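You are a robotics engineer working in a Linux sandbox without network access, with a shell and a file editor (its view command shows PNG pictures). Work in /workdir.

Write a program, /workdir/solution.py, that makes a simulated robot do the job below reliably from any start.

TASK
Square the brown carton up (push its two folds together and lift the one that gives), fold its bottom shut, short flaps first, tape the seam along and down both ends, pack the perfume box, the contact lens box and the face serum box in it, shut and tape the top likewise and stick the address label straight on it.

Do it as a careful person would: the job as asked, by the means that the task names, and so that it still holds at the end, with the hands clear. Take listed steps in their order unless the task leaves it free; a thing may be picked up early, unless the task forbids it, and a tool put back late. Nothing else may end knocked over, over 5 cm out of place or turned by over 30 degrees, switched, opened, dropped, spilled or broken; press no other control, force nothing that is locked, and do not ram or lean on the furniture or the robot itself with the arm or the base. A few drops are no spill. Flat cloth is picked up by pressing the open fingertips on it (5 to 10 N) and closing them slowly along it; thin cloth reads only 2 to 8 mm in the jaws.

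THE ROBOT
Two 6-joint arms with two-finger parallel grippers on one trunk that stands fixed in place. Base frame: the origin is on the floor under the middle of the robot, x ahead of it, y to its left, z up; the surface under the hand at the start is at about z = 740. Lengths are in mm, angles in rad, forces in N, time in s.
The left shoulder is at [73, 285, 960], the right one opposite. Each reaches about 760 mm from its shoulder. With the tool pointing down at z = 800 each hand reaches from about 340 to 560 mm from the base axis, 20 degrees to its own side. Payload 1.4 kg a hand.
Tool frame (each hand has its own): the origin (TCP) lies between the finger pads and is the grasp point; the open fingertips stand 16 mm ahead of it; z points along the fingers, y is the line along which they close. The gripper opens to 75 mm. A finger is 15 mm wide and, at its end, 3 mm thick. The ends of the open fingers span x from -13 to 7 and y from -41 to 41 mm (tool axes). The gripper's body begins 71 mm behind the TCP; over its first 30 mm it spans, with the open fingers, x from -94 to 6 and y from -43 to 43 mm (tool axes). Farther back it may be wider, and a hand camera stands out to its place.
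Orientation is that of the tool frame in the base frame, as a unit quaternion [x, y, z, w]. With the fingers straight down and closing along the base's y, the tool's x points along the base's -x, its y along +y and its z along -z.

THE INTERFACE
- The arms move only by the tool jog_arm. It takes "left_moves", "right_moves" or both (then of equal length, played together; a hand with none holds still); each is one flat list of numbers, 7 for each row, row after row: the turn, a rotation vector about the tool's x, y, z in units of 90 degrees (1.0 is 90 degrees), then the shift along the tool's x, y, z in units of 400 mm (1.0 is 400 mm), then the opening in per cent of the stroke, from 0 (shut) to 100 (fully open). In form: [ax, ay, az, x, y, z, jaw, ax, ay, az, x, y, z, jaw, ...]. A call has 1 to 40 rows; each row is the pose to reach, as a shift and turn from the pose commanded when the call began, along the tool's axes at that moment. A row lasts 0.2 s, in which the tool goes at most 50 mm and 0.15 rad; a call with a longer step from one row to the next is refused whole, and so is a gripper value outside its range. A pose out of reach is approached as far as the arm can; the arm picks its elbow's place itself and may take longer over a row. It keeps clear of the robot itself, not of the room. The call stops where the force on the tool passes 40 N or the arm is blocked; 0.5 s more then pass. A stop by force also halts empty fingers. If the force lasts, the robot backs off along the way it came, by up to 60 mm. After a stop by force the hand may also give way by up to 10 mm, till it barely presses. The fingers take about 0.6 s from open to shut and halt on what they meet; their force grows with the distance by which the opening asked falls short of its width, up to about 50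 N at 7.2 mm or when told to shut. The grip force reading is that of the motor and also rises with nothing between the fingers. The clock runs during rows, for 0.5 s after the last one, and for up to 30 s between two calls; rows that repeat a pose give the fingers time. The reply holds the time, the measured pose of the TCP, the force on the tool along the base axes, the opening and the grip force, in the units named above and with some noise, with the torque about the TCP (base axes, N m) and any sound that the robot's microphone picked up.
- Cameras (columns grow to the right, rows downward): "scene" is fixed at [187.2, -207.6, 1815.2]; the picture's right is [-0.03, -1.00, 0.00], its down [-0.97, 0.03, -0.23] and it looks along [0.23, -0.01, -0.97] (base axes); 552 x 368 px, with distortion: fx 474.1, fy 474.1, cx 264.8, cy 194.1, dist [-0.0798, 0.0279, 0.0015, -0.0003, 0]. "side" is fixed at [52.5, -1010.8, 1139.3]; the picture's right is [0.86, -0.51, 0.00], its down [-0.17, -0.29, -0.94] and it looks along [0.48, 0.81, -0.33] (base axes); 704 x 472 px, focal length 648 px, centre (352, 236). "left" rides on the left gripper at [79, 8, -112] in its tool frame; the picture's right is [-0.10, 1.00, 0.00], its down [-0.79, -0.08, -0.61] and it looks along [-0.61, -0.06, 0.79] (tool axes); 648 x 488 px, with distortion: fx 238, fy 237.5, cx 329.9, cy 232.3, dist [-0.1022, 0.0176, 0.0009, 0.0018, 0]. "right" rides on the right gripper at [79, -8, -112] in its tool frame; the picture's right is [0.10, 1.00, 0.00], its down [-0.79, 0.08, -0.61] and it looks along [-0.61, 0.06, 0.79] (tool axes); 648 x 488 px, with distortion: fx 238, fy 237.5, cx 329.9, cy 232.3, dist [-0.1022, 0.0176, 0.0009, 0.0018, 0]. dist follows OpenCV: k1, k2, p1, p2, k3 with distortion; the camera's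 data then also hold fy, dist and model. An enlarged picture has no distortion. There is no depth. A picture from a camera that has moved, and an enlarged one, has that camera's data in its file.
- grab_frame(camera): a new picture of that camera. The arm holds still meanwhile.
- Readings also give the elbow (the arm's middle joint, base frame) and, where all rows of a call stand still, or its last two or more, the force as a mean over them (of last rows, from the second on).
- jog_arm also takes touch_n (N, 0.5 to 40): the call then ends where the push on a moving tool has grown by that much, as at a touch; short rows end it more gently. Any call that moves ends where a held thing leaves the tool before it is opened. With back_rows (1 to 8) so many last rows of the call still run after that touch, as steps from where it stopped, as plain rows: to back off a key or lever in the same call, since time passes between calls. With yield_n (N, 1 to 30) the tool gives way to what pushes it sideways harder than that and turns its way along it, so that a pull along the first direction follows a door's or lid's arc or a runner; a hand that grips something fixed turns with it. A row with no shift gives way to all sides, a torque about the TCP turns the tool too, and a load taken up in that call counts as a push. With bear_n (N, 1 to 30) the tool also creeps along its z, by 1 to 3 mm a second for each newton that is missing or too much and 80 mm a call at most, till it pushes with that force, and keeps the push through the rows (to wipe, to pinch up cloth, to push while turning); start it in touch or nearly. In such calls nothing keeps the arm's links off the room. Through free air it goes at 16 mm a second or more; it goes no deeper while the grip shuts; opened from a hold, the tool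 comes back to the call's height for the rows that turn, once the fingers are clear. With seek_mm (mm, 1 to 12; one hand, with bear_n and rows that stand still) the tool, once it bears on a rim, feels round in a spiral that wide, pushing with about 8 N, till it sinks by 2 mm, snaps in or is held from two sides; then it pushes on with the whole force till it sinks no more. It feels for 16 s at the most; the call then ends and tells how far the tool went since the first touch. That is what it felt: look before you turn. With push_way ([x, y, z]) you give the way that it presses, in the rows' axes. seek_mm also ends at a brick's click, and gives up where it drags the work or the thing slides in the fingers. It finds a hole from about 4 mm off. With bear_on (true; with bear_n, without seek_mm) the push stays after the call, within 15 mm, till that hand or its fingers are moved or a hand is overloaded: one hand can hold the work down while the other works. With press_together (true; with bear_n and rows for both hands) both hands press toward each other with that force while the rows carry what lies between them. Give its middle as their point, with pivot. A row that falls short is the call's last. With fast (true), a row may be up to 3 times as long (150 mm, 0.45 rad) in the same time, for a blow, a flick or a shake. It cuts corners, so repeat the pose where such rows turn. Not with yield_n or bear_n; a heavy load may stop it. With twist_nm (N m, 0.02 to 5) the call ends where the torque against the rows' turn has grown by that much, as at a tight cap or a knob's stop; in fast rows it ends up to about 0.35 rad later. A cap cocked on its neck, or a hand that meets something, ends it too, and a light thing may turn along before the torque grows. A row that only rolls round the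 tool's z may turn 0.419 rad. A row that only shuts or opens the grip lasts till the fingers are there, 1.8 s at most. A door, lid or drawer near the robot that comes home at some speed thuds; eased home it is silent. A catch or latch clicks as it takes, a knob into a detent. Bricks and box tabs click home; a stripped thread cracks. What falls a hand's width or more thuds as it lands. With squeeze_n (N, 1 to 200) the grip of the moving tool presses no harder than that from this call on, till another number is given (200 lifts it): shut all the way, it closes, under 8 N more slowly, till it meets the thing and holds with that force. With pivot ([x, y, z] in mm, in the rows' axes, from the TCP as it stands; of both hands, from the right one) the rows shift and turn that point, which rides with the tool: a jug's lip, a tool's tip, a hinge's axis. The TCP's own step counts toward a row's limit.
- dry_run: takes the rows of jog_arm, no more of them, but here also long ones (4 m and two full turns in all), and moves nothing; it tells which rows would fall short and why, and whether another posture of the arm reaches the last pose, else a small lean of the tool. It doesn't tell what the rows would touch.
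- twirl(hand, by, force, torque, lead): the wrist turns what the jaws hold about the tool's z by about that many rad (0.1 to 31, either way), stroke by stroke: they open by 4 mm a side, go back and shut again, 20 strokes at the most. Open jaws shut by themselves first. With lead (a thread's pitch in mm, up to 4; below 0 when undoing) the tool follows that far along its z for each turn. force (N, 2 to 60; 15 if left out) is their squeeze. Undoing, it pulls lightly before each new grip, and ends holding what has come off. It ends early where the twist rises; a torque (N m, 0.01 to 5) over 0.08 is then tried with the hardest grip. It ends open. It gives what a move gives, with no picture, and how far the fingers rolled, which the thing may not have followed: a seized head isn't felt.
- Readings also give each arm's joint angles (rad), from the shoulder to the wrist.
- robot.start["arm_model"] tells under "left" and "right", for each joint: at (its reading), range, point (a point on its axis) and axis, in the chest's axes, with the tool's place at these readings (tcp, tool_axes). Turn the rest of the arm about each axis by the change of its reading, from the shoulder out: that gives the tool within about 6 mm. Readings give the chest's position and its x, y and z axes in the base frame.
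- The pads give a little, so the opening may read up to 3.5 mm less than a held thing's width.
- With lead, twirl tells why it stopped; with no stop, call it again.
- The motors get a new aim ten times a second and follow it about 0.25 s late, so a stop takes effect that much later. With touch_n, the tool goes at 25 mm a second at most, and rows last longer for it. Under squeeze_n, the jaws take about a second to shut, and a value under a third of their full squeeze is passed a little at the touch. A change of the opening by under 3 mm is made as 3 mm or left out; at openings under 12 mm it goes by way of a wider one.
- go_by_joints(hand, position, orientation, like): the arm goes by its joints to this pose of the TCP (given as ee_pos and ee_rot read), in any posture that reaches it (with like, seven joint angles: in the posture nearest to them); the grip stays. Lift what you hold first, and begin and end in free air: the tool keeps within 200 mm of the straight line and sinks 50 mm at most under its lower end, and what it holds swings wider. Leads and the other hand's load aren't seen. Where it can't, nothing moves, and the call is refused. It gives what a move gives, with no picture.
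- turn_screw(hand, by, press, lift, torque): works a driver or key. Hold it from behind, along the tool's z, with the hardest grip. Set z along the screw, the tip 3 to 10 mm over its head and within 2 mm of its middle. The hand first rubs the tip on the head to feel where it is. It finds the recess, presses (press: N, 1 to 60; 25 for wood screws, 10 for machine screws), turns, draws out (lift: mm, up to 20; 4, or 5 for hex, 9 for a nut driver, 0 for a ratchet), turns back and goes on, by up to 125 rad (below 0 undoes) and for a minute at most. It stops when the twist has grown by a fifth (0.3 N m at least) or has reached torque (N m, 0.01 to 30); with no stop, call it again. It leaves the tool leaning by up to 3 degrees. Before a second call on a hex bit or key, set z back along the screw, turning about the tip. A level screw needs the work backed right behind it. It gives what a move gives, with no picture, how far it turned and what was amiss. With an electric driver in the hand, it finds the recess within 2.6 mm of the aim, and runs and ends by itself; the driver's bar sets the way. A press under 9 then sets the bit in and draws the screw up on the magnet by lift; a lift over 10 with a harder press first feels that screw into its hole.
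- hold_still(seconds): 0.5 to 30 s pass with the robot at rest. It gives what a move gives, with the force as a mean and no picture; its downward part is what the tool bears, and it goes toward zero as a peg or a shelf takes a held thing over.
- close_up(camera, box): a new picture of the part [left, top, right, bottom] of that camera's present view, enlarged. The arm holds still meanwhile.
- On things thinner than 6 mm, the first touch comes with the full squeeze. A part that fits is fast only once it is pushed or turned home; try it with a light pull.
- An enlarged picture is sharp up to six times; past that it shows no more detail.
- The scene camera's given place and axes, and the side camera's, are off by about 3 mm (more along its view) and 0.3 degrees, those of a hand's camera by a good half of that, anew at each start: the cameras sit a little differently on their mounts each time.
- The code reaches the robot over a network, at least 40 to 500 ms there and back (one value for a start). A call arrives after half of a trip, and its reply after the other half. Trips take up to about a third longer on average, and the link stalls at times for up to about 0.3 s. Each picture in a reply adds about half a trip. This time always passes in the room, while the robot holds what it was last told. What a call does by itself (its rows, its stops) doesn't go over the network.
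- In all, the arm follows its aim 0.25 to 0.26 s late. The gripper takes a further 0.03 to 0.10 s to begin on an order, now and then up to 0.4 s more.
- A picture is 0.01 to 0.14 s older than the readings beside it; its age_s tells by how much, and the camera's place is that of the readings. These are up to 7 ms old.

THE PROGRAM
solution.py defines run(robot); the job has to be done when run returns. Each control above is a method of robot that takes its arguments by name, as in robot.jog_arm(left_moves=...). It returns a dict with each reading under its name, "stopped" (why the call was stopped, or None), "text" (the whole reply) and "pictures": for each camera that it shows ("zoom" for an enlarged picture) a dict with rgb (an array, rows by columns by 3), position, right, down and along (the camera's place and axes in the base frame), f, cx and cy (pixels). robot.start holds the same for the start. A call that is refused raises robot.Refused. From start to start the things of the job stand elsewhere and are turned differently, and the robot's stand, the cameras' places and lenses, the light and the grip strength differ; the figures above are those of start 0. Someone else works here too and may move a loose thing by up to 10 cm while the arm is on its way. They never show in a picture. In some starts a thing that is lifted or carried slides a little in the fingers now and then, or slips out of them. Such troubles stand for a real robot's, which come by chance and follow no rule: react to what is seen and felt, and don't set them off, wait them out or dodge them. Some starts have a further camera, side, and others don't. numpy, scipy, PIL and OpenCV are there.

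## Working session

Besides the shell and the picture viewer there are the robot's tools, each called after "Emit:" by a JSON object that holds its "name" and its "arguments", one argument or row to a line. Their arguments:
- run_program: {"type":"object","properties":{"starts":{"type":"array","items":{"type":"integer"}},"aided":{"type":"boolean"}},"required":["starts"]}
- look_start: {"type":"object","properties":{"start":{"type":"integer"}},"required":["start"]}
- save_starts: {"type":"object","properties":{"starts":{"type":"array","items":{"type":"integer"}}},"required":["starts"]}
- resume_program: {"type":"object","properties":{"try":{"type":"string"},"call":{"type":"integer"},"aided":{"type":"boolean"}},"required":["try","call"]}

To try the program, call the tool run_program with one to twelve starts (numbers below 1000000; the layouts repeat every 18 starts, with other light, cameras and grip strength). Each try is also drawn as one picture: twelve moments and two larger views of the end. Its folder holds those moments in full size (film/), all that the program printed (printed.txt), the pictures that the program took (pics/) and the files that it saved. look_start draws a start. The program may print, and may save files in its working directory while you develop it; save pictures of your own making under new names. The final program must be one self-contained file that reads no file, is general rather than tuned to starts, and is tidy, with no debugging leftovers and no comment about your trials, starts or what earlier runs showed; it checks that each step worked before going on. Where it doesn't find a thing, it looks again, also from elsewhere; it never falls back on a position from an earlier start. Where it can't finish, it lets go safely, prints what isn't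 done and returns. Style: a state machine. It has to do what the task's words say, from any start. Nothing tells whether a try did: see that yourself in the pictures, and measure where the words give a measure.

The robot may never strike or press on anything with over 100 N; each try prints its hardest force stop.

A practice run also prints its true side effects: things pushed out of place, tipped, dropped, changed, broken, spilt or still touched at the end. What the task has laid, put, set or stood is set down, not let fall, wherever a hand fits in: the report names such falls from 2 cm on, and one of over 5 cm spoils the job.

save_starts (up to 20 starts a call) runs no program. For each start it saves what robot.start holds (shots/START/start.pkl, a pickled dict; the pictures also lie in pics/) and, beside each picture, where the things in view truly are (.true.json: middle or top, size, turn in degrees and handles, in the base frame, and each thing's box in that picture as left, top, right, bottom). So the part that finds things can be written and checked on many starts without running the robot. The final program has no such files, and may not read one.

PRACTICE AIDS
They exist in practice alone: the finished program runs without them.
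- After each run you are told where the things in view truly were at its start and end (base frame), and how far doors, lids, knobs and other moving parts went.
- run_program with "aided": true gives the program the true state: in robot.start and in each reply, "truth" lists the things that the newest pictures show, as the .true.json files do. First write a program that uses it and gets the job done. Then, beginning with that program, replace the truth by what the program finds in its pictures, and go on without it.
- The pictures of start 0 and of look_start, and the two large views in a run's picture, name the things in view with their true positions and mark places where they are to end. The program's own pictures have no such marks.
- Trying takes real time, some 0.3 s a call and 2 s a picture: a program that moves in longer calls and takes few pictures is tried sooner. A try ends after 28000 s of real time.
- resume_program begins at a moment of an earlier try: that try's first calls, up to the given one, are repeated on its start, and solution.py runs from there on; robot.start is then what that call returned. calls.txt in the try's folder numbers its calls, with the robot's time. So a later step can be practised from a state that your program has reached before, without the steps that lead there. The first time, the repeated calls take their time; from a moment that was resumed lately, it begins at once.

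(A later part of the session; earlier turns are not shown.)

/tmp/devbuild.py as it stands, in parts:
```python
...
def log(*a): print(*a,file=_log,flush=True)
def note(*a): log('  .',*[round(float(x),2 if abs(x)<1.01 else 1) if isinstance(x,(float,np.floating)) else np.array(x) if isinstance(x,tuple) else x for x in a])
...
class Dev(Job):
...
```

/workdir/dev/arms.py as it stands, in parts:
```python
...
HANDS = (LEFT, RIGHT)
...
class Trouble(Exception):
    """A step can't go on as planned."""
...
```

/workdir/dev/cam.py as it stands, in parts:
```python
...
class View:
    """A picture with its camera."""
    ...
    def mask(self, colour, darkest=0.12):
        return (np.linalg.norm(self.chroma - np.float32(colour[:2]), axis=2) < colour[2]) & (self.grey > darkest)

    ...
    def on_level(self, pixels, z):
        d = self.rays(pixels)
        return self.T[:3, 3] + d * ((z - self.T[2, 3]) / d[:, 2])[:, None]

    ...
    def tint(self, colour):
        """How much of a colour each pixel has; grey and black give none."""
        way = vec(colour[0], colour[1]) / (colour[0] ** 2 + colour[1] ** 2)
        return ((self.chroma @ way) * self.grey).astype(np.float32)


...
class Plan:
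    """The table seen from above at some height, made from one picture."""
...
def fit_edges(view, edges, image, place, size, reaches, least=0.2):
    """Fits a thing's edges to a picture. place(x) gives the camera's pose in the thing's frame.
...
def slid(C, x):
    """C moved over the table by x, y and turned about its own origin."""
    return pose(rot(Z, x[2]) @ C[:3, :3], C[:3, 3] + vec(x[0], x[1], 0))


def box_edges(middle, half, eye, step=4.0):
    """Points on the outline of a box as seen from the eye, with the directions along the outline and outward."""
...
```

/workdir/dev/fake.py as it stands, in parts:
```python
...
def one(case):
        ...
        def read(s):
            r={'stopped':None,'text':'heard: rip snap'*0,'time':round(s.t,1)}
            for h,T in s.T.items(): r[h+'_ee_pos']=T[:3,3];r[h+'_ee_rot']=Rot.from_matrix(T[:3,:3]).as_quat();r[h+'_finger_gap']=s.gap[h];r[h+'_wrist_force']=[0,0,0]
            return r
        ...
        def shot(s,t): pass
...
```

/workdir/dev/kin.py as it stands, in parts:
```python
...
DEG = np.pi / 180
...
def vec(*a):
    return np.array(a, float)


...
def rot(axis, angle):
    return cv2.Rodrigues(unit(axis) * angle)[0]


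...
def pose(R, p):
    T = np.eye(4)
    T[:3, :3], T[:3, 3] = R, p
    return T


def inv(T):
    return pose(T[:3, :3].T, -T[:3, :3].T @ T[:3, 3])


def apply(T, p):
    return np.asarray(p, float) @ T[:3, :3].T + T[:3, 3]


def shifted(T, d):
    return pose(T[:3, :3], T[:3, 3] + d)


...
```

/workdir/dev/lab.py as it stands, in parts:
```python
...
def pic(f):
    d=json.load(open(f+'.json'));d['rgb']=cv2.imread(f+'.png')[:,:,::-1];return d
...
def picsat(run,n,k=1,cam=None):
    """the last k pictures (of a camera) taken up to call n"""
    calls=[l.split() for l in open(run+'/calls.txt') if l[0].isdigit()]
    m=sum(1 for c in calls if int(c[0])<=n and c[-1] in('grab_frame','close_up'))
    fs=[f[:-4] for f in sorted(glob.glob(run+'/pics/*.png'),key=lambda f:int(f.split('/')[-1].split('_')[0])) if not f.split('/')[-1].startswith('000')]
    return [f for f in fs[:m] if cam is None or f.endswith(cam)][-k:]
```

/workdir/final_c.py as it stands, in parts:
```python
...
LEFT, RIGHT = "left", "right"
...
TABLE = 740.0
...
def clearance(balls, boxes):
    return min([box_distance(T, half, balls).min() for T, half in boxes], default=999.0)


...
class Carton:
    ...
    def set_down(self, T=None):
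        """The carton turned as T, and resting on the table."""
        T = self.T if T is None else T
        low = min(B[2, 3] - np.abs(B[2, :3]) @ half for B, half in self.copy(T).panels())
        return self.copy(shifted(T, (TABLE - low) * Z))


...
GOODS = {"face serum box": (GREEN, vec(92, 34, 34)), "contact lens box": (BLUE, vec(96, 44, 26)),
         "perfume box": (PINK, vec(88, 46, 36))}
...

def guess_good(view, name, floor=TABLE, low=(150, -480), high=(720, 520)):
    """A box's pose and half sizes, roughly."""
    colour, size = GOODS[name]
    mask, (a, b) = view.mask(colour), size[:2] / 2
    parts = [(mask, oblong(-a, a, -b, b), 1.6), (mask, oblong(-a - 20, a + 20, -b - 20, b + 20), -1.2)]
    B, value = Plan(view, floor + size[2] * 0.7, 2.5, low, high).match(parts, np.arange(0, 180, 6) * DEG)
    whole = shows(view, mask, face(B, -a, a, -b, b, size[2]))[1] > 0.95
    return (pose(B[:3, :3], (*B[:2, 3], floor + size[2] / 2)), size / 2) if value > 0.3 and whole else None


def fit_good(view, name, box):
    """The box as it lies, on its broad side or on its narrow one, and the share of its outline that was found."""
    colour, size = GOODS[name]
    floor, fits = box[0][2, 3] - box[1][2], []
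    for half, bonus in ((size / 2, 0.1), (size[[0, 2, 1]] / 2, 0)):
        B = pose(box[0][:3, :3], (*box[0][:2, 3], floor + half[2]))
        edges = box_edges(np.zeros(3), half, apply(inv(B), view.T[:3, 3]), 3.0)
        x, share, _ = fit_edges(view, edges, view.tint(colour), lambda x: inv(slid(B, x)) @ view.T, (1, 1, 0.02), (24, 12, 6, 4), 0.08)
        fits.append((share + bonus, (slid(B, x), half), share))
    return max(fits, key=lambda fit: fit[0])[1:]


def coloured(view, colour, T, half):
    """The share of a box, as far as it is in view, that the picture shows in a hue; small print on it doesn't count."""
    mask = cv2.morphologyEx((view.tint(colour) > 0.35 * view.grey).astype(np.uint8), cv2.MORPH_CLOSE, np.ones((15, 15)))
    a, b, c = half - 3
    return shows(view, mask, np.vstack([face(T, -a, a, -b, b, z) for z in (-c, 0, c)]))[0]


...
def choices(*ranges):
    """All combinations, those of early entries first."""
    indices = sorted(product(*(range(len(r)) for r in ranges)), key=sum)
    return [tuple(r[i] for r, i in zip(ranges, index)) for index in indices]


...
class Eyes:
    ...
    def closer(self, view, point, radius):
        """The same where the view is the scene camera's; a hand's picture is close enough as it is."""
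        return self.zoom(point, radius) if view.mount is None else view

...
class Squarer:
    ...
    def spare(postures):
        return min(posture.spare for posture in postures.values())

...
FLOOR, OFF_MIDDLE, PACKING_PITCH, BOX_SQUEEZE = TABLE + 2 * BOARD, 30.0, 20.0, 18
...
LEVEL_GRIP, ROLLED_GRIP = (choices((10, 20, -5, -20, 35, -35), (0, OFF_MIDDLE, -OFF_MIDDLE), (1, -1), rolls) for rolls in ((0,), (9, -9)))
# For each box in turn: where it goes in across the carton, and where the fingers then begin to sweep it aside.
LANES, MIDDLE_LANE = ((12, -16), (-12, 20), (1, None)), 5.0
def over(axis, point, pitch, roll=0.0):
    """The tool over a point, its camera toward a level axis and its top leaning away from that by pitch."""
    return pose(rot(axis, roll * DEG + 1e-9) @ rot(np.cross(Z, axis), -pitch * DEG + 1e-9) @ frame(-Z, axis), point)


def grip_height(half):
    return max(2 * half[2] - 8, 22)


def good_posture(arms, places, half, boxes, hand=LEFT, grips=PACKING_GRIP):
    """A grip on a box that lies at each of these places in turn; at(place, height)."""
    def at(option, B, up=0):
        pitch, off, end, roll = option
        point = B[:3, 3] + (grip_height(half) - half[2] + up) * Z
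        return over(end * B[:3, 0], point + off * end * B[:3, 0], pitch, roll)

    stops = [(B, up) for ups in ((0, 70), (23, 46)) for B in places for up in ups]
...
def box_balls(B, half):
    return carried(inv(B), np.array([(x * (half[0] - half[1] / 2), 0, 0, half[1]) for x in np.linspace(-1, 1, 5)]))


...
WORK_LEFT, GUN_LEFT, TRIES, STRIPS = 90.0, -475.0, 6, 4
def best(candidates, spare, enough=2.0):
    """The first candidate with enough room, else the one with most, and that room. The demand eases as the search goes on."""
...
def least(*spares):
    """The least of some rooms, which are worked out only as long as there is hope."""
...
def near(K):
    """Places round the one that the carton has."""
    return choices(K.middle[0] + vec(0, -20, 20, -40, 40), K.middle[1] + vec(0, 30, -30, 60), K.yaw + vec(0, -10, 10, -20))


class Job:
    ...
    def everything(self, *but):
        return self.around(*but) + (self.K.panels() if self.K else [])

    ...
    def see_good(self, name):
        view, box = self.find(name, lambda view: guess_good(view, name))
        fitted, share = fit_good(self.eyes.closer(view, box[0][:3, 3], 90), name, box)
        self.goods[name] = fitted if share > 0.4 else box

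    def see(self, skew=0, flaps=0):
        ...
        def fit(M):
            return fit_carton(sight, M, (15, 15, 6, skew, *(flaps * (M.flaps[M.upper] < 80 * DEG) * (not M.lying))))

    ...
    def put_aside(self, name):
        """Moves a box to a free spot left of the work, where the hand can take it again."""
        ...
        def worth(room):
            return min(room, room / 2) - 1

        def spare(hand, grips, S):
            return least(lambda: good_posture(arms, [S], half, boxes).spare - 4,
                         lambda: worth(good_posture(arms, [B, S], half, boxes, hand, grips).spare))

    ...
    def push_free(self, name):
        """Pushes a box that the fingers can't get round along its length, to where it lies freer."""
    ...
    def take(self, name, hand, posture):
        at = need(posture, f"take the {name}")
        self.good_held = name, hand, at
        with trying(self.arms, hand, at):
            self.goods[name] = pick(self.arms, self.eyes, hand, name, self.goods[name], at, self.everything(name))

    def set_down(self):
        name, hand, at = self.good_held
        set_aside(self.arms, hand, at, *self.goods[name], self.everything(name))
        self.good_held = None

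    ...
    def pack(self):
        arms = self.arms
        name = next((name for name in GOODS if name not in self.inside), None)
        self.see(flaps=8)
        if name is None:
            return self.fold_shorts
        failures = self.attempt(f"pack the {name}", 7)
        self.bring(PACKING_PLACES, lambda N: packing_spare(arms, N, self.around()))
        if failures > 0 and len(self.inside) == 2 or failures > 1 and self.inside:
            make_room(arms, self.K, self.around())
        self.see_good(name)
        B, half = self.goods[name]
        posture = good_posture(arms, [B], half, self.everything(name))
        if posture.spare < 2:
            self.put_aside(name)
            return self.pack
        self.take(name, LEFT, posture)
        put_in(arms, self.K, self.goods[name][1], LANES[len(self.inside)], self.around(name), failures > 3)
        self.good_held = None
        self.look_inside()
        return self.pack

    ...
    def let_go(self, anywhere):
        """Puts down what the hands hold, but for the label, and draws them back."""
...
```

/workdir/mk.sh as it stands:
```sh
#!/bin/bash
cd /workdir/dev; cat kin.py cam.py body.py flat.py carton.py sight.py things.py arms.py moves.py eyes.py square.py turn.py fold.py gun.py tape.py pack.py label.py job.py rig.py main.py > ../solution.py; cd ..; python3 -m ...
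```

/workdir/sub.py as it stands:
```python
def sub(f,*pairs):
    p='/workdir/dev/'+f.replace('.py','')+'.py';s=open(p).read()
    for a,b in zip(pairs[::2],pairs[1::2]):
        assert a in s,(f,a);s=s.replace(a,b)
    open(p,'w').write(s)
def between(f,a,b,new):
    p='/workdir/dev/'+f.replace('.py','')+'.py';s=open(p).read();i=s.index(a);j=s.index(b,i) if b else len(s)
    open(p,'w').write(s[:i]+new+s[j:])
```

View /tmp/a.png

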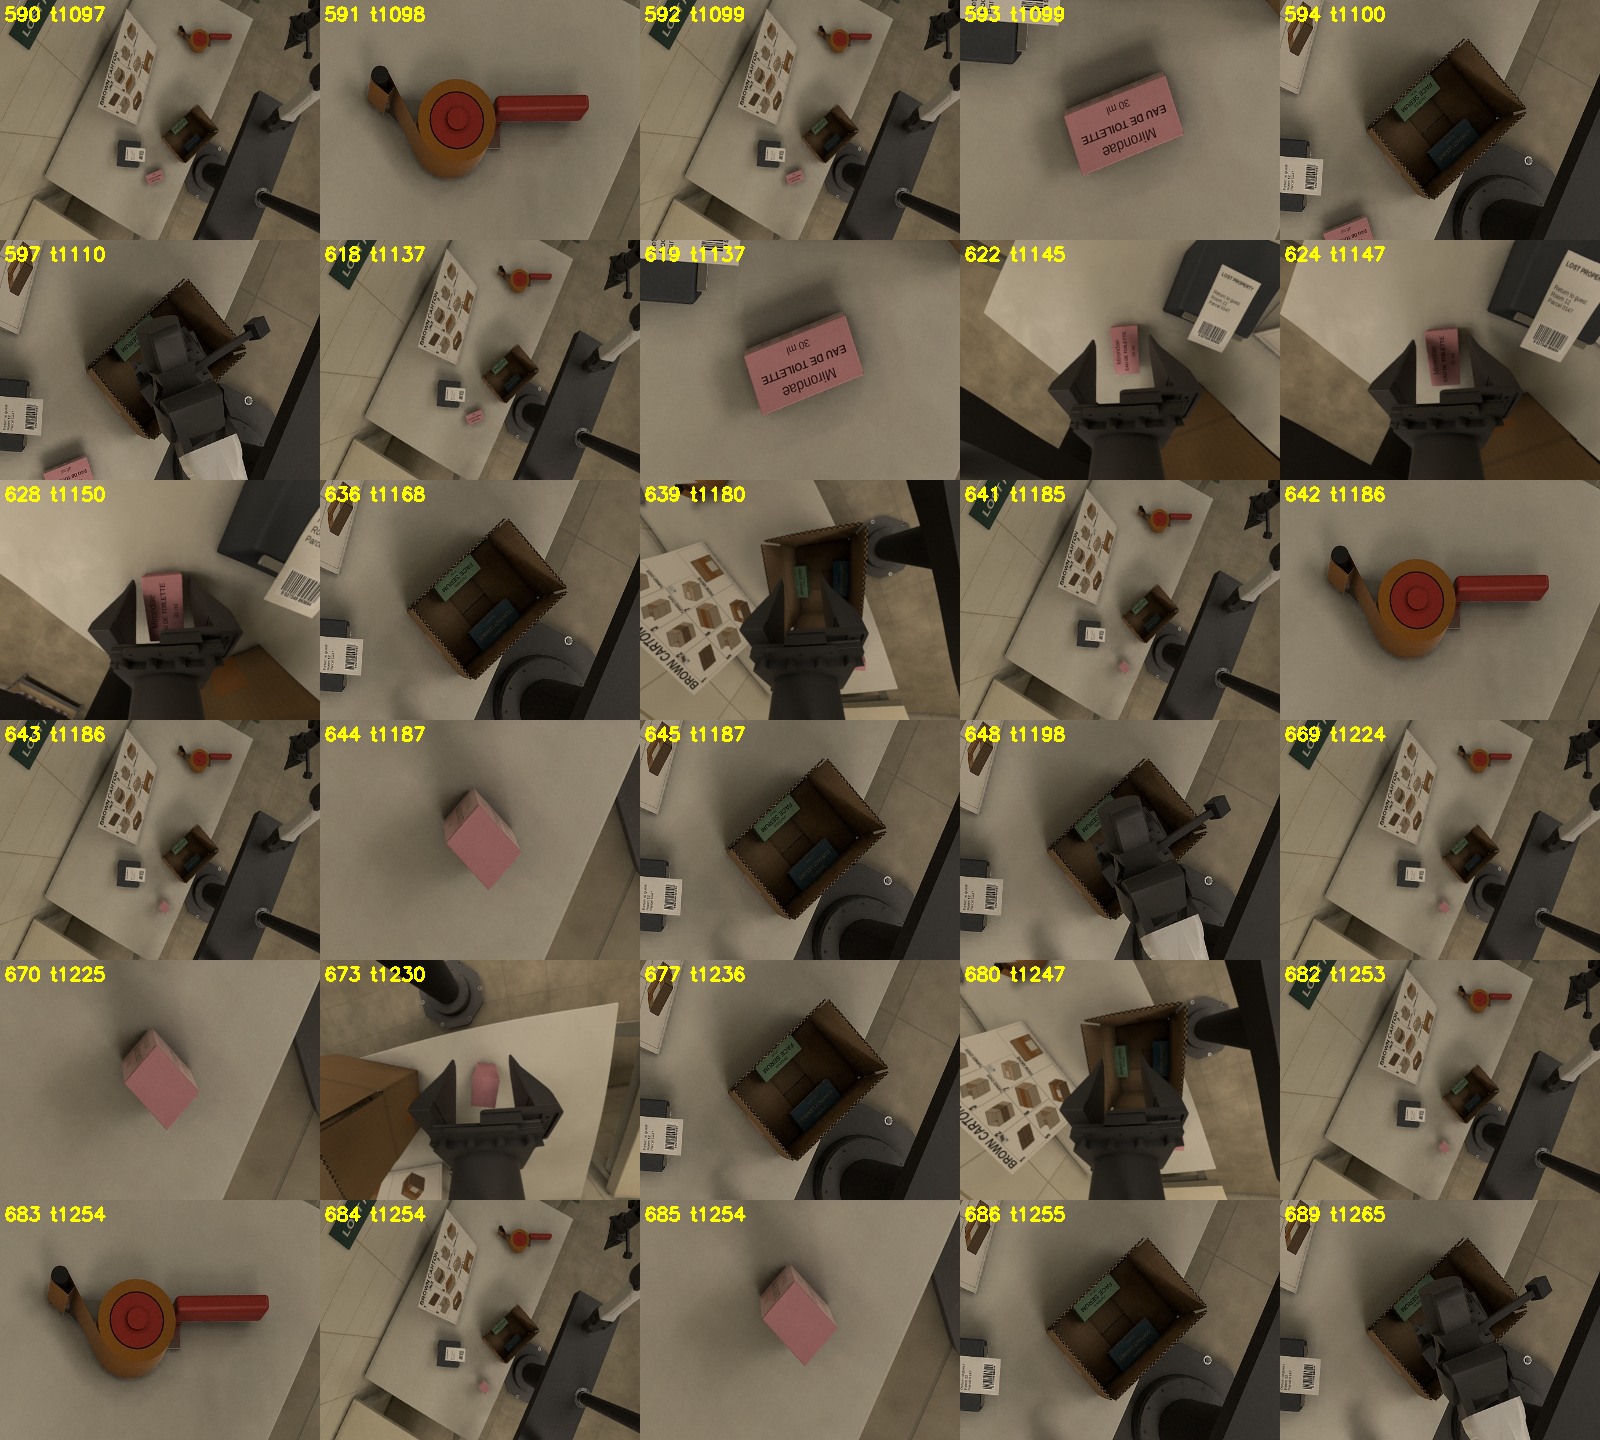

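```bash
cd /workdir && for f in runs/0[89]*/log.txt runs/10*/log.txt; do grep -n -B6 "^!! \(pack\|clear_table\) .*\(left the tool\|met a flap\|leave no room\)" $f | grep "!!\|gripped\|\. in " | tail -8 | sed 's/^[0-9]*[-:]//' | cut -c1-130 | tr '\n' '|' | sed "s|^|$(basename $(dirname $f)) |; s|$|\n|"; done | grep '!!' | cut -c1-420; grep -l "left the tool\|met a flap" runs/10[01]*/printed.txt | while read f; do echo $f; grep "left the tool\|met a flap" $f; done; cat /tmp/mcout.txt; pgrep -f fake.py
```

```text
085_start45   . gripped 43.2|!! pack stopped in row 6 (left hand): the held thing left the tool ['take', 'pick', 'move', 'follow', 'play'] 647|
086_start36   . gripped 43.3|!! clear_table stopped in row 7 (right hand): the held thing left the tool ['put_aside', 'take', 'pick', 'move', 'follow', 'play']|
086_start69   . gripped 43.4|!! pack stopped in row 7 (left hand): the held thing left the tool ['put_aside', 'take', 'pick', 'move', 'follow', 'play'] 524|  . gripped 43.2|!! pack stopped in row 6 (left hand): the held thing left the tool ['take', 'pick', 'move', 'follow', 'play'] 603|
086_start75   . gripped 43.3|!! pack the hand has met a flap ['put_in', 'enter'] 505|
086_start77   . gripped 46.0|!! clear_table stopped in row 7 (left hand): the held thing left the tool ['put_aside', 'take', 'pick', 'move', 'follow', 'play'] |  . gripped 46.4|!! pack stopped in row 7 (left hand): the held thing left the tool ['take', 'pick', 'move', 'follow', 'play'] 556|
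089_start89   . gripped 33.8|!! pack the hand has met a flap ['put_in', 'enter'] 525|
090_start1025   . gripped 46.3|!! pack stopped in row 9 (left hand): the held thing left the tool ['put_in', '__init__', 'travel', 'follow', 'play'] 587|  . gripped 35.8|  . in 7 False [ -4.2 -11.9  35.1] 36.0|!! pack the boxes in the carton leave no room ['put_in'] 724|
090_start2003   . gripped 45.9|  . in 7 False [ 0.3 -4.1 26. ] 46.1|!! pack the boxes in the carton leave no room ['put_in'] 585|
090_start2008   . gripped 43.2|!! pack stopped in row 6 (left hand): the held thing left the tool ['put_aside', 'take', 'pick', 'move', 'follow', 'play'] 533|
090_start2013   . gripped 33.7|!! pack stopped in row 7 (left hand): the held thing left the tool ['take', 'pick', 'move', 'follow', 'play'] 487|  . gripped 43.2|!! pack stopped in row 7 (left hand): the held thing left the tool ['put_aside', 'take', 'pick', 'move', 'follow', 'play'] 566|
090_start2014   . gripped 46.1|!! pack stopped in row 7 (left hand): the held thing left the tool ['take', 'pick', 'move', 'follow', 'play'] 553|
095_start3007   . gripped 46.2|  . in 7 False [ 3.3 -7.4 29.3] 45.8|!! pack the boxes in the carton leave no room ['put_in'] 635|
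097_start4000   . gripped 33.8|!! pack stopped in row 7 (left hand): the held thing left the tool ['take', 'pick', 'move', 'follow', 'play'] 478|  . gripped 46.0|!! pack stopped in row 6 (left hand): the held thing left the tool ['take', 'pick', 'move', 'follow', 'play'] 639|
097_start4005   . gripped 45.9|  . in 7 False [ 1.1 -8.3 26.8] 46.2|!! pack the boxes in the carton leave no room ['put_in'] 1034|
097_start4009   . gripped 46.0|  . in 7 False [-0.6 -7.9 24.8] 46.5|!! pack the boxes in the carton leave no room ['put_in'] 581|
097_start4010   . gripped 46.0|  . in 7 False [ 1.5 -6.9 32.3] 45.8|!! pack the boxes in the carton leave no room ['put_in'] 618|
097_start4012   . gripped 46.0|  . in 7 False [-0.6 -5.9 12.3] 46.0|!! pack the boxes in the carton leave no room ['put_in'] 607|
102_start7003   . gripped 46.1|!! pack stopped in row 7 (left hand): the held thing left the tool ['take', 'pick', 'move', 'follow', 'play'] 824|
102_start7009   . gripped 45.9|  . in 7 False [ 0.9 -8.9 42. ] 45.9|!! pack the boxes in the carton leave no room ['put_in'] 631|
105_start7005   . gripped 33.2|!! pack stopped in row 6 (left hand): the held thing left the tool ['put_aside', 'take', 'pick', 'move', 'follow', 'play'] 438|  . gripped 43.2|!! pack the hand has met a flap ['put_in', 'enter'] 547|
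105_start8011   . gripped 45.9|!! pack the hand has met a flap ['put_in', 'enter'] 613|
105_start8015   . gripped 45.9|  . in 7 False [-0.5 -3.9 26.5] 45.9|!! pack the boxes in the carton leave no room ['put_in'] 728|
105_start8022   . gripped 45.8|!! clear_table stopped in row 5 (left hand): the held thing left the tool ['put_aside', 'set_down', 'set_aside', 'travel', 'follow|  . gripped 43.2|!! pack stopped in row 7 (left hand): the held thing left the tool ['take', 'pick', 'move', 'follow', 'play'] 553|
106_start8022   . gripped 43.0|!! clear_table stopped in row 7 (left hand): the held thing left the tool ['put_aside', 'take', 'pick', 'move', 'follow', 'play'] |
runs/100_start5012/printed.txt
tape: stopped in row 11 (right hand): the held thing left the tool
runs/100_start5013/printed.txt
check_tape: stopped in row 39 (right hand): the held thing left the tool
runs/100_start5015/printed.txt
tape: stopped in row 6 (right hand): the held thing left the tool
runs/101_start6014/printed.txt
pack: stopped in row 9 (left hand): the held thing left the tool
runs/101_start6015/printed.txt
pack: stopped in row 7 (left hand): the held thing left the tool
pack: the hand has met a flap
runs/101_start6018/printed.txt
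turn_over: stopped in row 1 (right hand): the held thing left the tool
runs/101_start6022/printed.txt
pack: the hand has met a flap
runs/101_start6026/printed.txt
stick_label: stopped in row 1 (left hand): the held thing left the tool
```

```bash
cd /workdir && sed -n '/    def put_aside/,/    def take(/p' dev/job.py; sed -n '/    def clear_table/,/    def lay_ready/p' dev/job.py; grep -n "^def choose" -A32 dev/*.py | cut -d- -f3- ; sed -n '/    def around/,/    def see_flat/p' dev/job.py
```

```text
    def put_aside(self, name):
        """Moves a box to a free spot left of the work, where the hand can take it again."""
        arms, (B, half), boxes = self.arms, self.goods[name], self.everything(name)
        spots = [block(x, y, (yaw + end) * DEG + 1e-9, 2 * half)[0] for y, x, yaw in SPOTS for end in (0, 180)]

        def free(view, bare, left, S):
            ground = face(S, -half[0] - 8, half[0] + 8, -half[1] - 8, half[1] + 8, -half[2])
            return (ground[:, 1].min() > WORK_LEFT + 20 and ground[:, 1].max() < left and ground[:, 0].min() > self.front
                    and np.prod(shows(view, bare, ground)) > 0.9 and clearance(box_balls(S, half), boxes) > 23)

        def worth(room):
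            return min(room, room / 2) - 1

        def spare(hand, grips, S):
            return least(lambda: good_posture(arms, [S], half, boxes).spare - 4,
                         lambda: worth(good_posture(arms, [B, S], half, boxes, hand, grips).spare))

        ways = [(min(good_posture(arms, [B], half, boxes, hand, grips).spare, 6), hand, grips)
                for grips, hand in product((LEVEL_GRIP, ROLLED_GRIP), HANDS)]
        ways = sorted((way for way in ways if way[0] >= TIGHT + 1), key=lambda way: -way[0])
        left = np.inf
        for view in islice(self.views(), 2):
            left = min(left, table_left(view, self.front))
            open_spots = list(filter(partial(free, view, bare_table(view), left), spots))
            for at_box, hand, grips in ways:
                S, room = best(open_spots, partial(spare, hand, grips), worth(at_box))
                note("aside", name, hand, grips[0], S is not None and S[:2, 3], room)
                if room >= min(-1, at_box - 1.5):
                    self.take(name, hand, good_posture(arms, [B, S], half, boxes, hand, grips))
                    self.goods[name] = S, half
                    return self.set_down()
        self.push_free(name)

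    def push_free(self, name):
        """Pushes a box that the fingers can't get round along its length, to where it lies freer."""
        arms, (B, half), boxes = self.arms, self.goods[name], self.everything(name)

        def spare(option):
            hand, far = option
            midway, S = (shifted(B, s * far * B[:3, 0]) for s in (0.5, 1))
            return least(lambda: S[0, 3] - self.front - 60, lambda: min(clearance(box_balls(M, half), boxes) for M in (midway, S)) + 4,
                         lambda: push_posture(arms, hand, B, half, far, boxes).spare,
                         lambda: max(good_posture(arms, [S], half, boxes, h, LEVEL_GRIP).spare for h in HANDS) - 2)

        (hand, far), room = best(choices(HANDS, (50, -50, 80, -80, 110, -110, 140, -140)), spare)
        note("push", name, hand, far, room)
        if room < TIGHT:
            raise Trouble(f"no room to move the {name}")
        push_box(arms, hand, (B, half), far, boxes)
        self.goods[name] = shifted(B, far * B[:3, 0]), half

    def take(self, name, hand, posture):
    def clear_table(self):
        """Moves the boxes and the gun out of the carton's way."""
        for name, (B, half) in self.goods.items():
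            if B[1, 3] - np.abs(B[1, :3]) @ half < WORK_LEFT:
                self.attempt(f"move the {name} aside")
                self.put_aside(name)
                self.see_good(name)
                return self.clear_table
        self.ready_gun()
        return self.lay_ready

    def lay_ready(self):
dev/moves.py:32:def choose(arms, hand, at, options, steps, gap, enough, others=None):
    """Of the postures at(option, ...), the first whose steps have enough room, else the one with most.

    One that keeps failing counts for less each time.
    """
    top, best_merit = Posture(-np.inf, None), -np.inf
    for option in options:
        posture = partial(at, option)
        spare = score(arms, hand, steps(posture), gap, others, enough, best_merit)
        merit = max(spare - 5 * max(arms.failures[hand, option] - 1, 0), min(spare, TIGHT + 2))
        if merit > best_merit:
            top, best_merit = Posture(spare, posture), merit
        if merit >= enough:
            break
    return top


@contextmanager
def trying(arms, hand, at):
    """Counts the failures of a posture, till a step succeeds."""
    arms.failures[hand, at.args[0]] += 1
    yield
    arms.failures.clear()


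def need(posture, what, least=TIGHT):
    """A posture's poses, if it has room."""
    if posture.spare < least:
        raise Trouble(f"no room to {what}")
    return posture.at


def leaning(away, lean, x):
    def around(self, *but):
        """What hands and carton keep clear of."""
        if self.front is None:
            return self.beyond + [block(500, 0, 0, (700, 1600, 80))]
        things = dict(self.goods, gun=gun_box(self.G), feeder=feeder_box(self.L), label=(self.L, vec(*LABEL_HALF, 3)))
        return self.beyond + [box for name, box in things.items() if name not in but]

    def everything(self, *but):
        return self.around(*but) + (self.K.panels() if self.K else [])

    def park(self):
        """Takes both hands out of the scene camera's way, the one with the shorter way first if it can."""
        arms = self.arms
        far = {h: apart(arms.aim(h), arms.park[h])[0] for h in HANDS}
        away = sorted((h for h in HANDS if far[h] > 30), key=far.get)
        for hand in away[:-1]:
            with suppress(Trouble):
                arms.travel(hand, arms.park[hand], self.everything(), guarded=False)
                away.remove(hand)
        for hand in away[::-1]:
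            arms.travel(hand, arms.park[hand], self.everything(), guarded=False)

    def views(self):
        """Pictures to search in: the scene camera's, then the hand cameras' from several places."""
        self.park()
        yield self.eyes.look("scene")
        for hand, (x, y) in LOOKOUTS:
            with suppress(Trouble):
                self.eyes.go_looking(hand, vec(x, y, TABLE), -Z, (330, 280), self.everything())
                view = self.eyes.look(hand)
                self.park()
                yield view

    def find(self, what, guess):
        for view in self.views():
            found = guess(view)
            if found is not None:
                return view, found
        raise Trouble(f"I can't find the {what}")

    def see_flat(self):
```

```bash
cd /workdir && grep -n "fit_good\|guess_good" dev/*.py | grep -v "^dev/things"; grep -n "def turned" -A4 dev/kin.py; grep -n "def on_level" -A8 dev/cam.py; grep -n "^SPOTS" -A1 dev/*.py; cat > /tmp/e.py <<'E'
from sub import *
between('things','def fit_good(','def coloured(','''def on_end(B):
    return B[2, 2] < 0.5


def fit_box(view, name, B, half):
    """A box moved to where its outline fits, and the share of that which was found."""
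    edges = box_edges(np.zeros(3), half, apply(inv(B), view.T[:3, 3]), 3.0)
    x, share, _ = fit_edges(view, edges, view.tint(GOODS[name][0]), lambda x: inv(slid(B, x)) @ view.T, (1, 1, 0.02), (24, 12, 6, 4), 0.08)
    return (slid(B, x), half), share


def fit_good(view, name, box):
    """As fit_box; a box that lies may do so on its broad side or on its narrow one."""
    if on_end(box[0]):
        return fit_box(view, name, *box)
    size = GOODS[name][1]
    broad, narrow = (fit_box(view, name, pose(box[0][:3, :3], (*box[0][:2, 3], TABLE + half[2])), half)
                     for half in (size / 2, size[[0, 2, 1]] / 2))
    return narrow if narrow[1] > broad[1] + 0.1 else broad


def fit_on_end(view, name, near):
    """As fit_box, for a box that stands on its end near a point."""
    colour, size = GOODS[name]
    points = view.on_level(np.argwhere(view.mask(colour))[:, ::-1], TABLE + size[0] / 2)
    points = points[np.linalg.norm(points - near, axis=1) < 110]
    middle = points.mean(0) if len(points) else vec(*near[:2], TABLE + size[0] / 2)
    poses = [pose(rot(Z, yaw * DEG) @ rot(Y, -np.pi / 2), middle) for yaw in range(15, 180, 30)]
    return max((fit_box(view, name, B, size / 2) for B in poses), key=lambda fit: fit[1])


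''')
sub('things','def guess_good(view, name, floor=TABLE, low=(150, -480), high=(720, 520)):','def guess_good(view, name):',
'Plan(view, floor + size[2] * 0.7, 2.5, low, high)','Plan(view, TABLE + size[2] * 0.7, 2.5, (150, -480), (720, 520))','floor + size[2] / 2))','TABLE + size[2] / 2))')
sub('job','''        fitted, share = fit_good(self.eyes.closer(view, box[0][:3, 3], 90), name, box)
        self.goods[name] = fitted if share > 0.4 else box
''','''        view = self.eyes.closer(view, box[0][:3, 3], 90)
        fitted, share = fit_good(view, name, box)
        if share < 0.8:
            standing, found = fit_on_end(view, name, box[0][:3, 3])
            note("on end?", name, share, found)
            if found > max(share + 0.2, 0.7):
                fitted, share = standing, found
        self.goods[name] = fitted if share > 0.4 else box
''','''        def spare(hand, grips, S):
            return least(lambda: good_posture(arms, [S], half, boxes).spare - 4,
                         lambda: worth(good_posture(arms, [B, S], half, boxes, hand, grips).spare))

        ways = [(min(good_posture(arms, [B], half, boxes, hand, grips).spare, 6), hand, grips)
                for grips, hand in product((LEVEL_GRIP, ROLLED_GRIP), HANDS)]
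''','''        def spare(hand, A, grips, S):
            return least(lambda: good_posture(arms, [S], half, boxes).spare - 4,
                         lambda: worth(good_posture(arms, [A, S], half, boxes, hand, grips).spare))

        holds = [(A, TIPPING_GRIP) for A in (B, slid(B, (0, 0, np.pi)))] if on_end(B) else [(B, LEVEL_GRIP), (B, ROLLED_GRIP)]
        ways = [(min(good_posture(arms, [A], half, boxes, hand, grips).spare, 6), hand, A, grips)
                for (A, grips), hand in product(holds, HANDS)]
''','''            for at_box, hand, grips in ways:
                S, room = best(open_spots, partial(spare, hand, grips), worth(at_box))''','''            for at_box, hand, A, grips in ways:
                S, room = best(open_spots, partial(spare, hand, A, grips), worth(at_box))''',
'''                    self.take(name, hand, good_posture(arms, [B, S], half, boxes, hand, grips))
''','''                    self.goods[name] = A, half
                    self.take(name, hand, good_posture(arms, [A, S], half, boxes, hand, grips))
''','''        self.push_free(name)

''','''        if on_end(B):
            raise Trouble(f"no room to lay the {name} down")
        self.push_free(name)

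''','"""Moves a box to a free spot left of the work, where the hand can take it again."""','"""Lays a box down on a free spot left of the work, where the hand can take it again."""',
'''        if posture.spare < 2:
            self.put_aside''','''        if posture.spare < 2 or on_end(B):
            self.put_aside''',
'''            if B[1, 3] - np.abs(B[1, :3]) @ half < WORK_LEFT:''','''            if B[1, 3] - np.abs(B[1, :3]) @ half < WORK_LEFT or on_end(B):''')
sub('pack','''        point = B[:3, 3] + (grip_height(half) - half[2] + up) * Z
        return over(end * B[:3, 0], point + off * end * B[:3, 0], pitch, roll)
''','''        return shifted(B @ over(end * X, vec(off * end, 0, grip_height(half) - half[2]), pitch, roll), up * Z)
''','''# For each box in turn''','''TIPPING_GRIP = [(-end * pitch, end * OFF_MIDDLE, end, roll) for roll, pitch, end in choices((0, 12, -12), (40, 30, 50, 20), (1, -1))]
# For each box in turn''')
E
PYTHONPATH=. python3 /tmp/e.py && ./mk.sh && cat > /tmp/t.py <<'E'
exec(open('/workdir/dev/lab.py').read())
run='runs/111_start9003';import time
for n in (593,644,670,711):
    f0,f=picsat(run,n,2);v0=View(pic(f0));v=View(pic(f),white=v0.white)
    box=guess_good(v0,'perfume box');t=time.time();a1=fit_good(v,'perfume box',box);a2=fit_on_end(v,'perfume box',box[0][:3,3])
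    print(n,box[0][:3,3],a1[1],a2[1],a2[0][0][:3,3],np.arctan2(*a2[0][0][1::-1,1])/DEG,time.time()-t)
E
python3 /tmp/t.py; cat /tmp/mcout.txt; pgrep -f fake.py
```

```text
dev/fake.py:35:    edges=vec(*EDGES[i])+drift[:2]+N_(2,2);G['table_front']=lambda v:edges[0];G['table_left']=lambda v,f:edges[1];G['HANDLE_GAP']=(-1,80);G['fit_gun']=lambda v,g,*a:(g,1);G['fit_grip']=lambda v,g,*a:(g,1);G['fit_good']=lambda v,n,b:(b,1)
dev/job.py:141:        view, box = self.find(name, lambda view: guess_good(view, name))
dev/job.py:142:        fitted, share = fit_good(self.eyes.closer(view, box[0][:3, 3], 90), name, box)
dev/pack.py:47:        seen, share = fit_good(view, name, (B, half))
57:def turned(T, axis, angle, about):
58-    R = rot(axis, angle)
59-    return pose(R @ T[:3, :3], about + R @ (T[:3, 3] - about))
60-
61-
59:    def on_level(self, pixels, z):
60-        d = self.rays(pixels)
61-        return self.T[:3, 3] + d * ((z - self.T[2, 3]) / d[:, 2])[:, None]
62-
63-    def inside(self, px, margin=0):
64-        return np.all((px >= margin) & (px <= np.array(self.size) - 1 - margin), -1)
65-
66-    def at(self, image, px):
67-        px = px.astype(np.float32)
dev/job.py:12:SPOTS = choices((170, 215, 260, 143, 305, 238, 350), (330, 280, 385, 235, 440, 495, 360), (0, 30, -30, 60, 90, -60))
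dev/job.py-13-LOOKOUTS = ((LEFT, (380, 170)), (RIGHT, (420, -450)), (RIGHT, (400, -180)), (LEFT, (400, -20)))
593 [467.5 170.  758. ] 0.6607142857142857 0.23214285714285715 [471.  162.3 784. ] 135.9912628987769 0.29517436027526855
644 [400. 190. 758.] 0.25892857142857145 0.9553571428571429 [406.9 182.9 784. ] 161.92278667301213 0.2714850902557373
670 [397.5 190.  758. ] 0.16964285714285715 0.9464285714285714 [406.9 182.9 784. ] 161.86836093437233 0.27648162841796875
711 [395. 190. 758.] 0.25892857142857145 0.9375 [406.9 182.9 784. ] 161.98520680616627 0.34294819831848145
```

```bash
cd /workdir && cat > dev/main.py <<'E'
def run(robot):
    try: test(robot)
    except Exception as t: log("CRASH",repr(t),traceback.format_exc()[-500:])
def test(robot):
    J=Dev(robot,'lay_ready');J.run();J.stop=None;arms=J.arms;rng=np.random.default_rng(int(robot.start['left_ee_pos'][0]*10))
    for name in GOODS:
        B,half=J.goods[name];boxes=J.everything(name)
        for k in range(300):
            U=pose(rot(Z,rng.uniform(0,6.28))@rot(Y,-np.pi/2),(rng.uniform(max(J.front+70,300),480),rng.uniform(60,260),TABLE+half[0]))
            if clearance(box_balls(U,half),boxes)<40: continue
            A=slid(B,(0,0,np.pi*(k%2)));p=good_posture(arms,[A,U],half,boxes,LEFT,TIPPING_GRIP)
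            if p.spare>1: break
        else: log('no way',name);continue
        try:
            J.goods[name]=A,half;J.take(name,LEFT,p);J.goods[name]=U,half;J.set_down();J.see_good(name)
            log('STOOD',name,U[:3,3],J.goods[name][0][:3,3]);J.shot('stood')
            J.put_aside(name);S=J.goods[name][0];J.see_good(name);log('LAID',S[:3,3],J.goods[name][0][:3,3],J.goods[name][1],time.process_time())
        except Trouble as t: log('!!',t);J.shot('trouble');J.let_go(False);J.see_good(name)
E
./mk.sh
```

```text
(no output)
```

Emit:
{"name": "run_program", "arguments": {
  "starts": [9003,9004,9010]
}}

```text
start 9003: the program ran to its end; ended at 237 s after 170 calls; force stops 0; side effects: none; picture: runs/112_start9003/film.png
truly, at the start (base frame, mm): brown carton middle [489.0, -87.0, 742.0], turned -63.0 degrees; perfume box middle [468.0, 170.0, 758.0], turned 47.0 degrees; brown carton inside top [449.0, -108.0, 818.0], turned -63.0 degrees; contact lens box middle [400.0, 319.0, 753.0], turned -66.0 degrees; face serum box middle [590.0, 282.0, 757.0], turned 6.0 degrees; address label middle [602.0, 121.0, 815.0], turned -67.0 degrees; brown carton left bottom flap middle [400.0, -100.0, 748.0], turned to 0.0 degrees (shut 90.0, open 0.0); brown carton front bottom flap middle [410.0, -128.0, 742.0], turned to 0.0 degrees (shut 90.0, open 0.0); label feeder middle [632.0, 134.0, 777.0], turned -67.0 degrees; brown carton left wall middle [475.0, -61.0, 748.0], turned to 2.0 degrees (shut 90.0, open 0.0); brown carton left top flap middle [550.0, -22.0, 748.0], turned to 0.0 degrees (shut 90.0, open 0.0); brown carton front top flap middle [568.0, -47.0, 742.0], turned to 0.0 degrees (shut 90.0, open 0.0); brown carton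 back bottom flap middle [479.0, -261.0, 751.0], turned to 0.0 degrees (shut 90.0, open 0.0); brown carton right bottom flap middle [496.0, -286.0, 744.0], turned to -0.0 degrees (shut 90.0, open 0.0); brown carton back wall middle [558.0, -220.0, 751.0], turned to 178.0 degrees (shut 90.0, open 0.0); brown carton right wall middle [572.0, -247.0, 744.0], turned to 2.0 degrees (shut 90.0, open 0.0)
truly, at the end (base frame, mm): perfume box middle [468.0, 170.0, 758.0], turned 47.0 degrees; brown carton inside top [449.0, -108.0, 818.0], turned -63.0 degrees; contact lens box middle [383.0, 302.0, 753.0], turned 180.0 degrees; face serum box middle [378.0, 62.0, 786.0], turned 11.0 degrees; address label middle [602.0, 121.0, 815.0], turned -67.0 degrees; red tape gun middle [519.0, -564.0, 769.0], turned 27.0 degrees
truly, parts that move: brown carton left bottom flap turns from 90 (shut) to 0 (open) degrees: 0 at the start, 0 to 0 on the way, 0 at the end; brown carton front bottom flap turns from 90 (shut) to 0 (open) degrees: 0 at the start, 0 to 0 on the way, 0 at the end; brown carton left wall turns from 90 (shut) to 0 (open) degrees: 2 at the start, 2 to 2 on the way, 2 at the end; brown carton left top flap turns from 90 (shut) to 0 (open) degrees: 0 at the start, 0 to 0 on the way, 0 at the end; brown carton front top flap turns from 90 (shut) to 0 (open) degrees: 0 at the start, 0 to 0 on the way, 0 at the end; brown carton back bottom flap turns from 90 (shut) to 0 (open) degrees: 0 at the start, 0 to 0 on the way, 0 at the end; brown carton right bottom flap turns from 90 (shut) to 0 (open) degrees: -0 at the start, -0 to -0 on the way, -0 at the end; brown carton back wall turns from 90 (shut) to 0 (open) degrees: 178 at the start, 178 to 178 on the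 way, 178 at the end

start 9004: the program ran to its end; ended at 439 s after 238 calls; force stops 0; side effects: none; picture: runs/112_start9004/film.png
truly, at the start (base frame, mm): brown carton middle [400.0, -65.0, 742.0], turned -90.0 degrees; perfume box middle [291.0, 92.0, 758.0], turned -92.0 degrees; brown carton inside top [355.0, -65.0, 818.0], turned -90.0 degrees; contact lens box middle [376.0, 371.0, 753.0], turned 158.0 degrees; face serum box middle [350.0, 230.0, 757.0], turned 111.0 degrees; address label middle [498.0, 150.0, 815.0], turned -90.0 degrees; brown carton left bottom flap middle [315.0, -35.0, 748.0], turned to 0.0 degrees (shut 90.0, open 0.0); brown carton front bottom flap middle [311.0, -65.0, 742.0], turned to 0.0 degrees (shut 90.0, open 0.0); brown carton left wall middle [400.0, -35.0, 748.0], turned to 2.0 degrees (shut 90.0, open 0.0); brown carton back bottom flap middle [311.0, -215.0, 751.0], turned to 0.0 degrees (shut 90.0, open 0.0); brown carton back wall middle [400.0, -215.0, 751.0], turned to 178.0 degrees (shut 90.0, open 0.0); label feeder middle [531.0, 150.0, 777.0], turned -90.0 degrees; brown carton right bottom flap middle [315.0, -245.0, 744.0], turned to -0.0 degrees (shut 90.0, open 0.0); brown carton left top flap middle [485.0, -35.0, 748.0], turned to 0.0 degrees (shut 90.0, open 0.0); brown carton front top flap middle [489.0, -65.0, 742.0], turned to 0.0 degrees (shut 90.0, open 0.0); brown carton right wall middle [400.0, -245.0, 744.0], turned to 2.0 degrees (shut 90.0, open 0.0)
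truly, at the end (base frame, mm): 
truly, parts that move: brown carton left bottom flap turns from 90 (shut) to 0 (open) degrees: 0 at the start, 0 to 0 on the way, 0 at the end; brown carton front bottom flap turns from 90 (shut) to 0 (open) degrees: 0 at the start, 0 to 0 on the way, 0 at the end; brown carton left wall turns from 90 (shut) to 0 (open) degrees: 2 at the start, 2 to 2 on the way, 2 at the end; brown carton back bottom flap turns from 90 (shut) to 0 (open) degrees: 0 at the start, 0 to 0 on the way, 0 at the end; brown carton back wall turns from 90 (shut) to 0 (open) degrees: 178 at the start, 178 to 178 on the way, 178 at the end; brown carton right bottom flap turns from 90 (shut) to 0 (open) degrees: -0 at the start, -0 to -0 on the way, -0 at the end; brown carton left top flap turns from 90 (shut) to 0 (open) degrees: 0 at the start, 0 to 0 on the way, 0 at the end; brown carton front top flap turns from 90 (shut) to 0 (open) degrees: 0 at the start, 0 to 0 on the way, 0 at the end

start 9010: the program ran to its end; ended at 247 s after 168 calls; force stops 0; side effects: none; picture: runs/112_start9010/film.png
truly, at the start (base frame, mm): brown carton middle [389.0, -74.0, 742.0], turned -124.0 degrees; perfume box middle [240.0, 118.0, 758.0], turned 168.0 degrees; brown carton inside top [353.0, -49.0, 818.0], turned -124.0 degrees; contact lens box middle [336.0, 159.0, 753.0], turned -84.0 degrees; face serum box middle [448.0, 312.0, 757.0], turned 167.0 degrees; address label middle [482.0, 176.0, 815.0], turned -94.0 degrees; brown carton front bottom flap middle [316.0, -24.0, 742.0], turned to 0.0 degrees (shut 90.0, open 0.0); brown carton left bottom flap middle [336.0, -1.0, 748.0], turned to 0.0 degrees (shut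 90.0, open 0.0); brown carton back wall middle [305.0, -198.0, 751.0], turned to 178.0 degrees (shut 90.0, open 0.0); brown carton back bottom flap middle [231.0, -148.0, 751.0], turned to 0.0 degrees (shut 90.0, open 0.0); brown carton left wall middle [407.0, -49.0, 748.0], turned to 2.0 degrees (shut 90.0, open 0.0); brown carton right wall middle [288.0, -223.0, 744.0], turned to 2.0 degrees (shut 90.0, open 0.0); label feeder middle [515.0, 173.0, 777.0], turned -94.0 degrees; brown carton front top flap middle [463.0, -124.0, 742.0], turned to 0.0 degrees (shut 90.0, open 0.0); brown carton left top flap middle [477.0, -97.0, 748.0], turned to 0.0 degrees (shut 90.0, open 0.0); brown carton back top flap middle [378.0, -248.0, 751.0], turned to 0.0 degrees (shut 90.0, open 0.0)
truly, at the end (base frame, mm): 
truly, parts that move: brown carton front bottom flap turns from 90 (shut) to 0 (open) degrees: 0 at the start, 0 to 0 on the way, 0 at the end; brown carton left bottom flap turns from 90 (shut) to 0 (open) degrees: 0 at the start, 0 to 0 on the way, 0 at the end; brown carton back wall turns from 90 (shut) to 0 (open) degrees: 178 at the start, 178 to 178 on the way, 178 at the end; brown carton back bottom flap turns from 90 (shut) to 0 (open) degrees: 0 at the start, 0 to 0 on the way, 0 at the end; brown carton left wall turns from 90 (shut) to 0 (open) degrees: 2 at the start, 2 to 2 on the way, 2 at the end; brown carton right wall turns from 90 (shut) to 0 (open) degrees: 2 at the start, 2 to 2 on the way, 2 at the end; brown carton front top flap turns from 90 (shut) to 0 (open) degrees: 0 at the start, 0 to 0 on the way, 0 at the end; brown carton left top flap turns from 90 (shut) to 0 (open) degrees: 0 at the start, 0 to 0 on the way, 0 at the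 end
```

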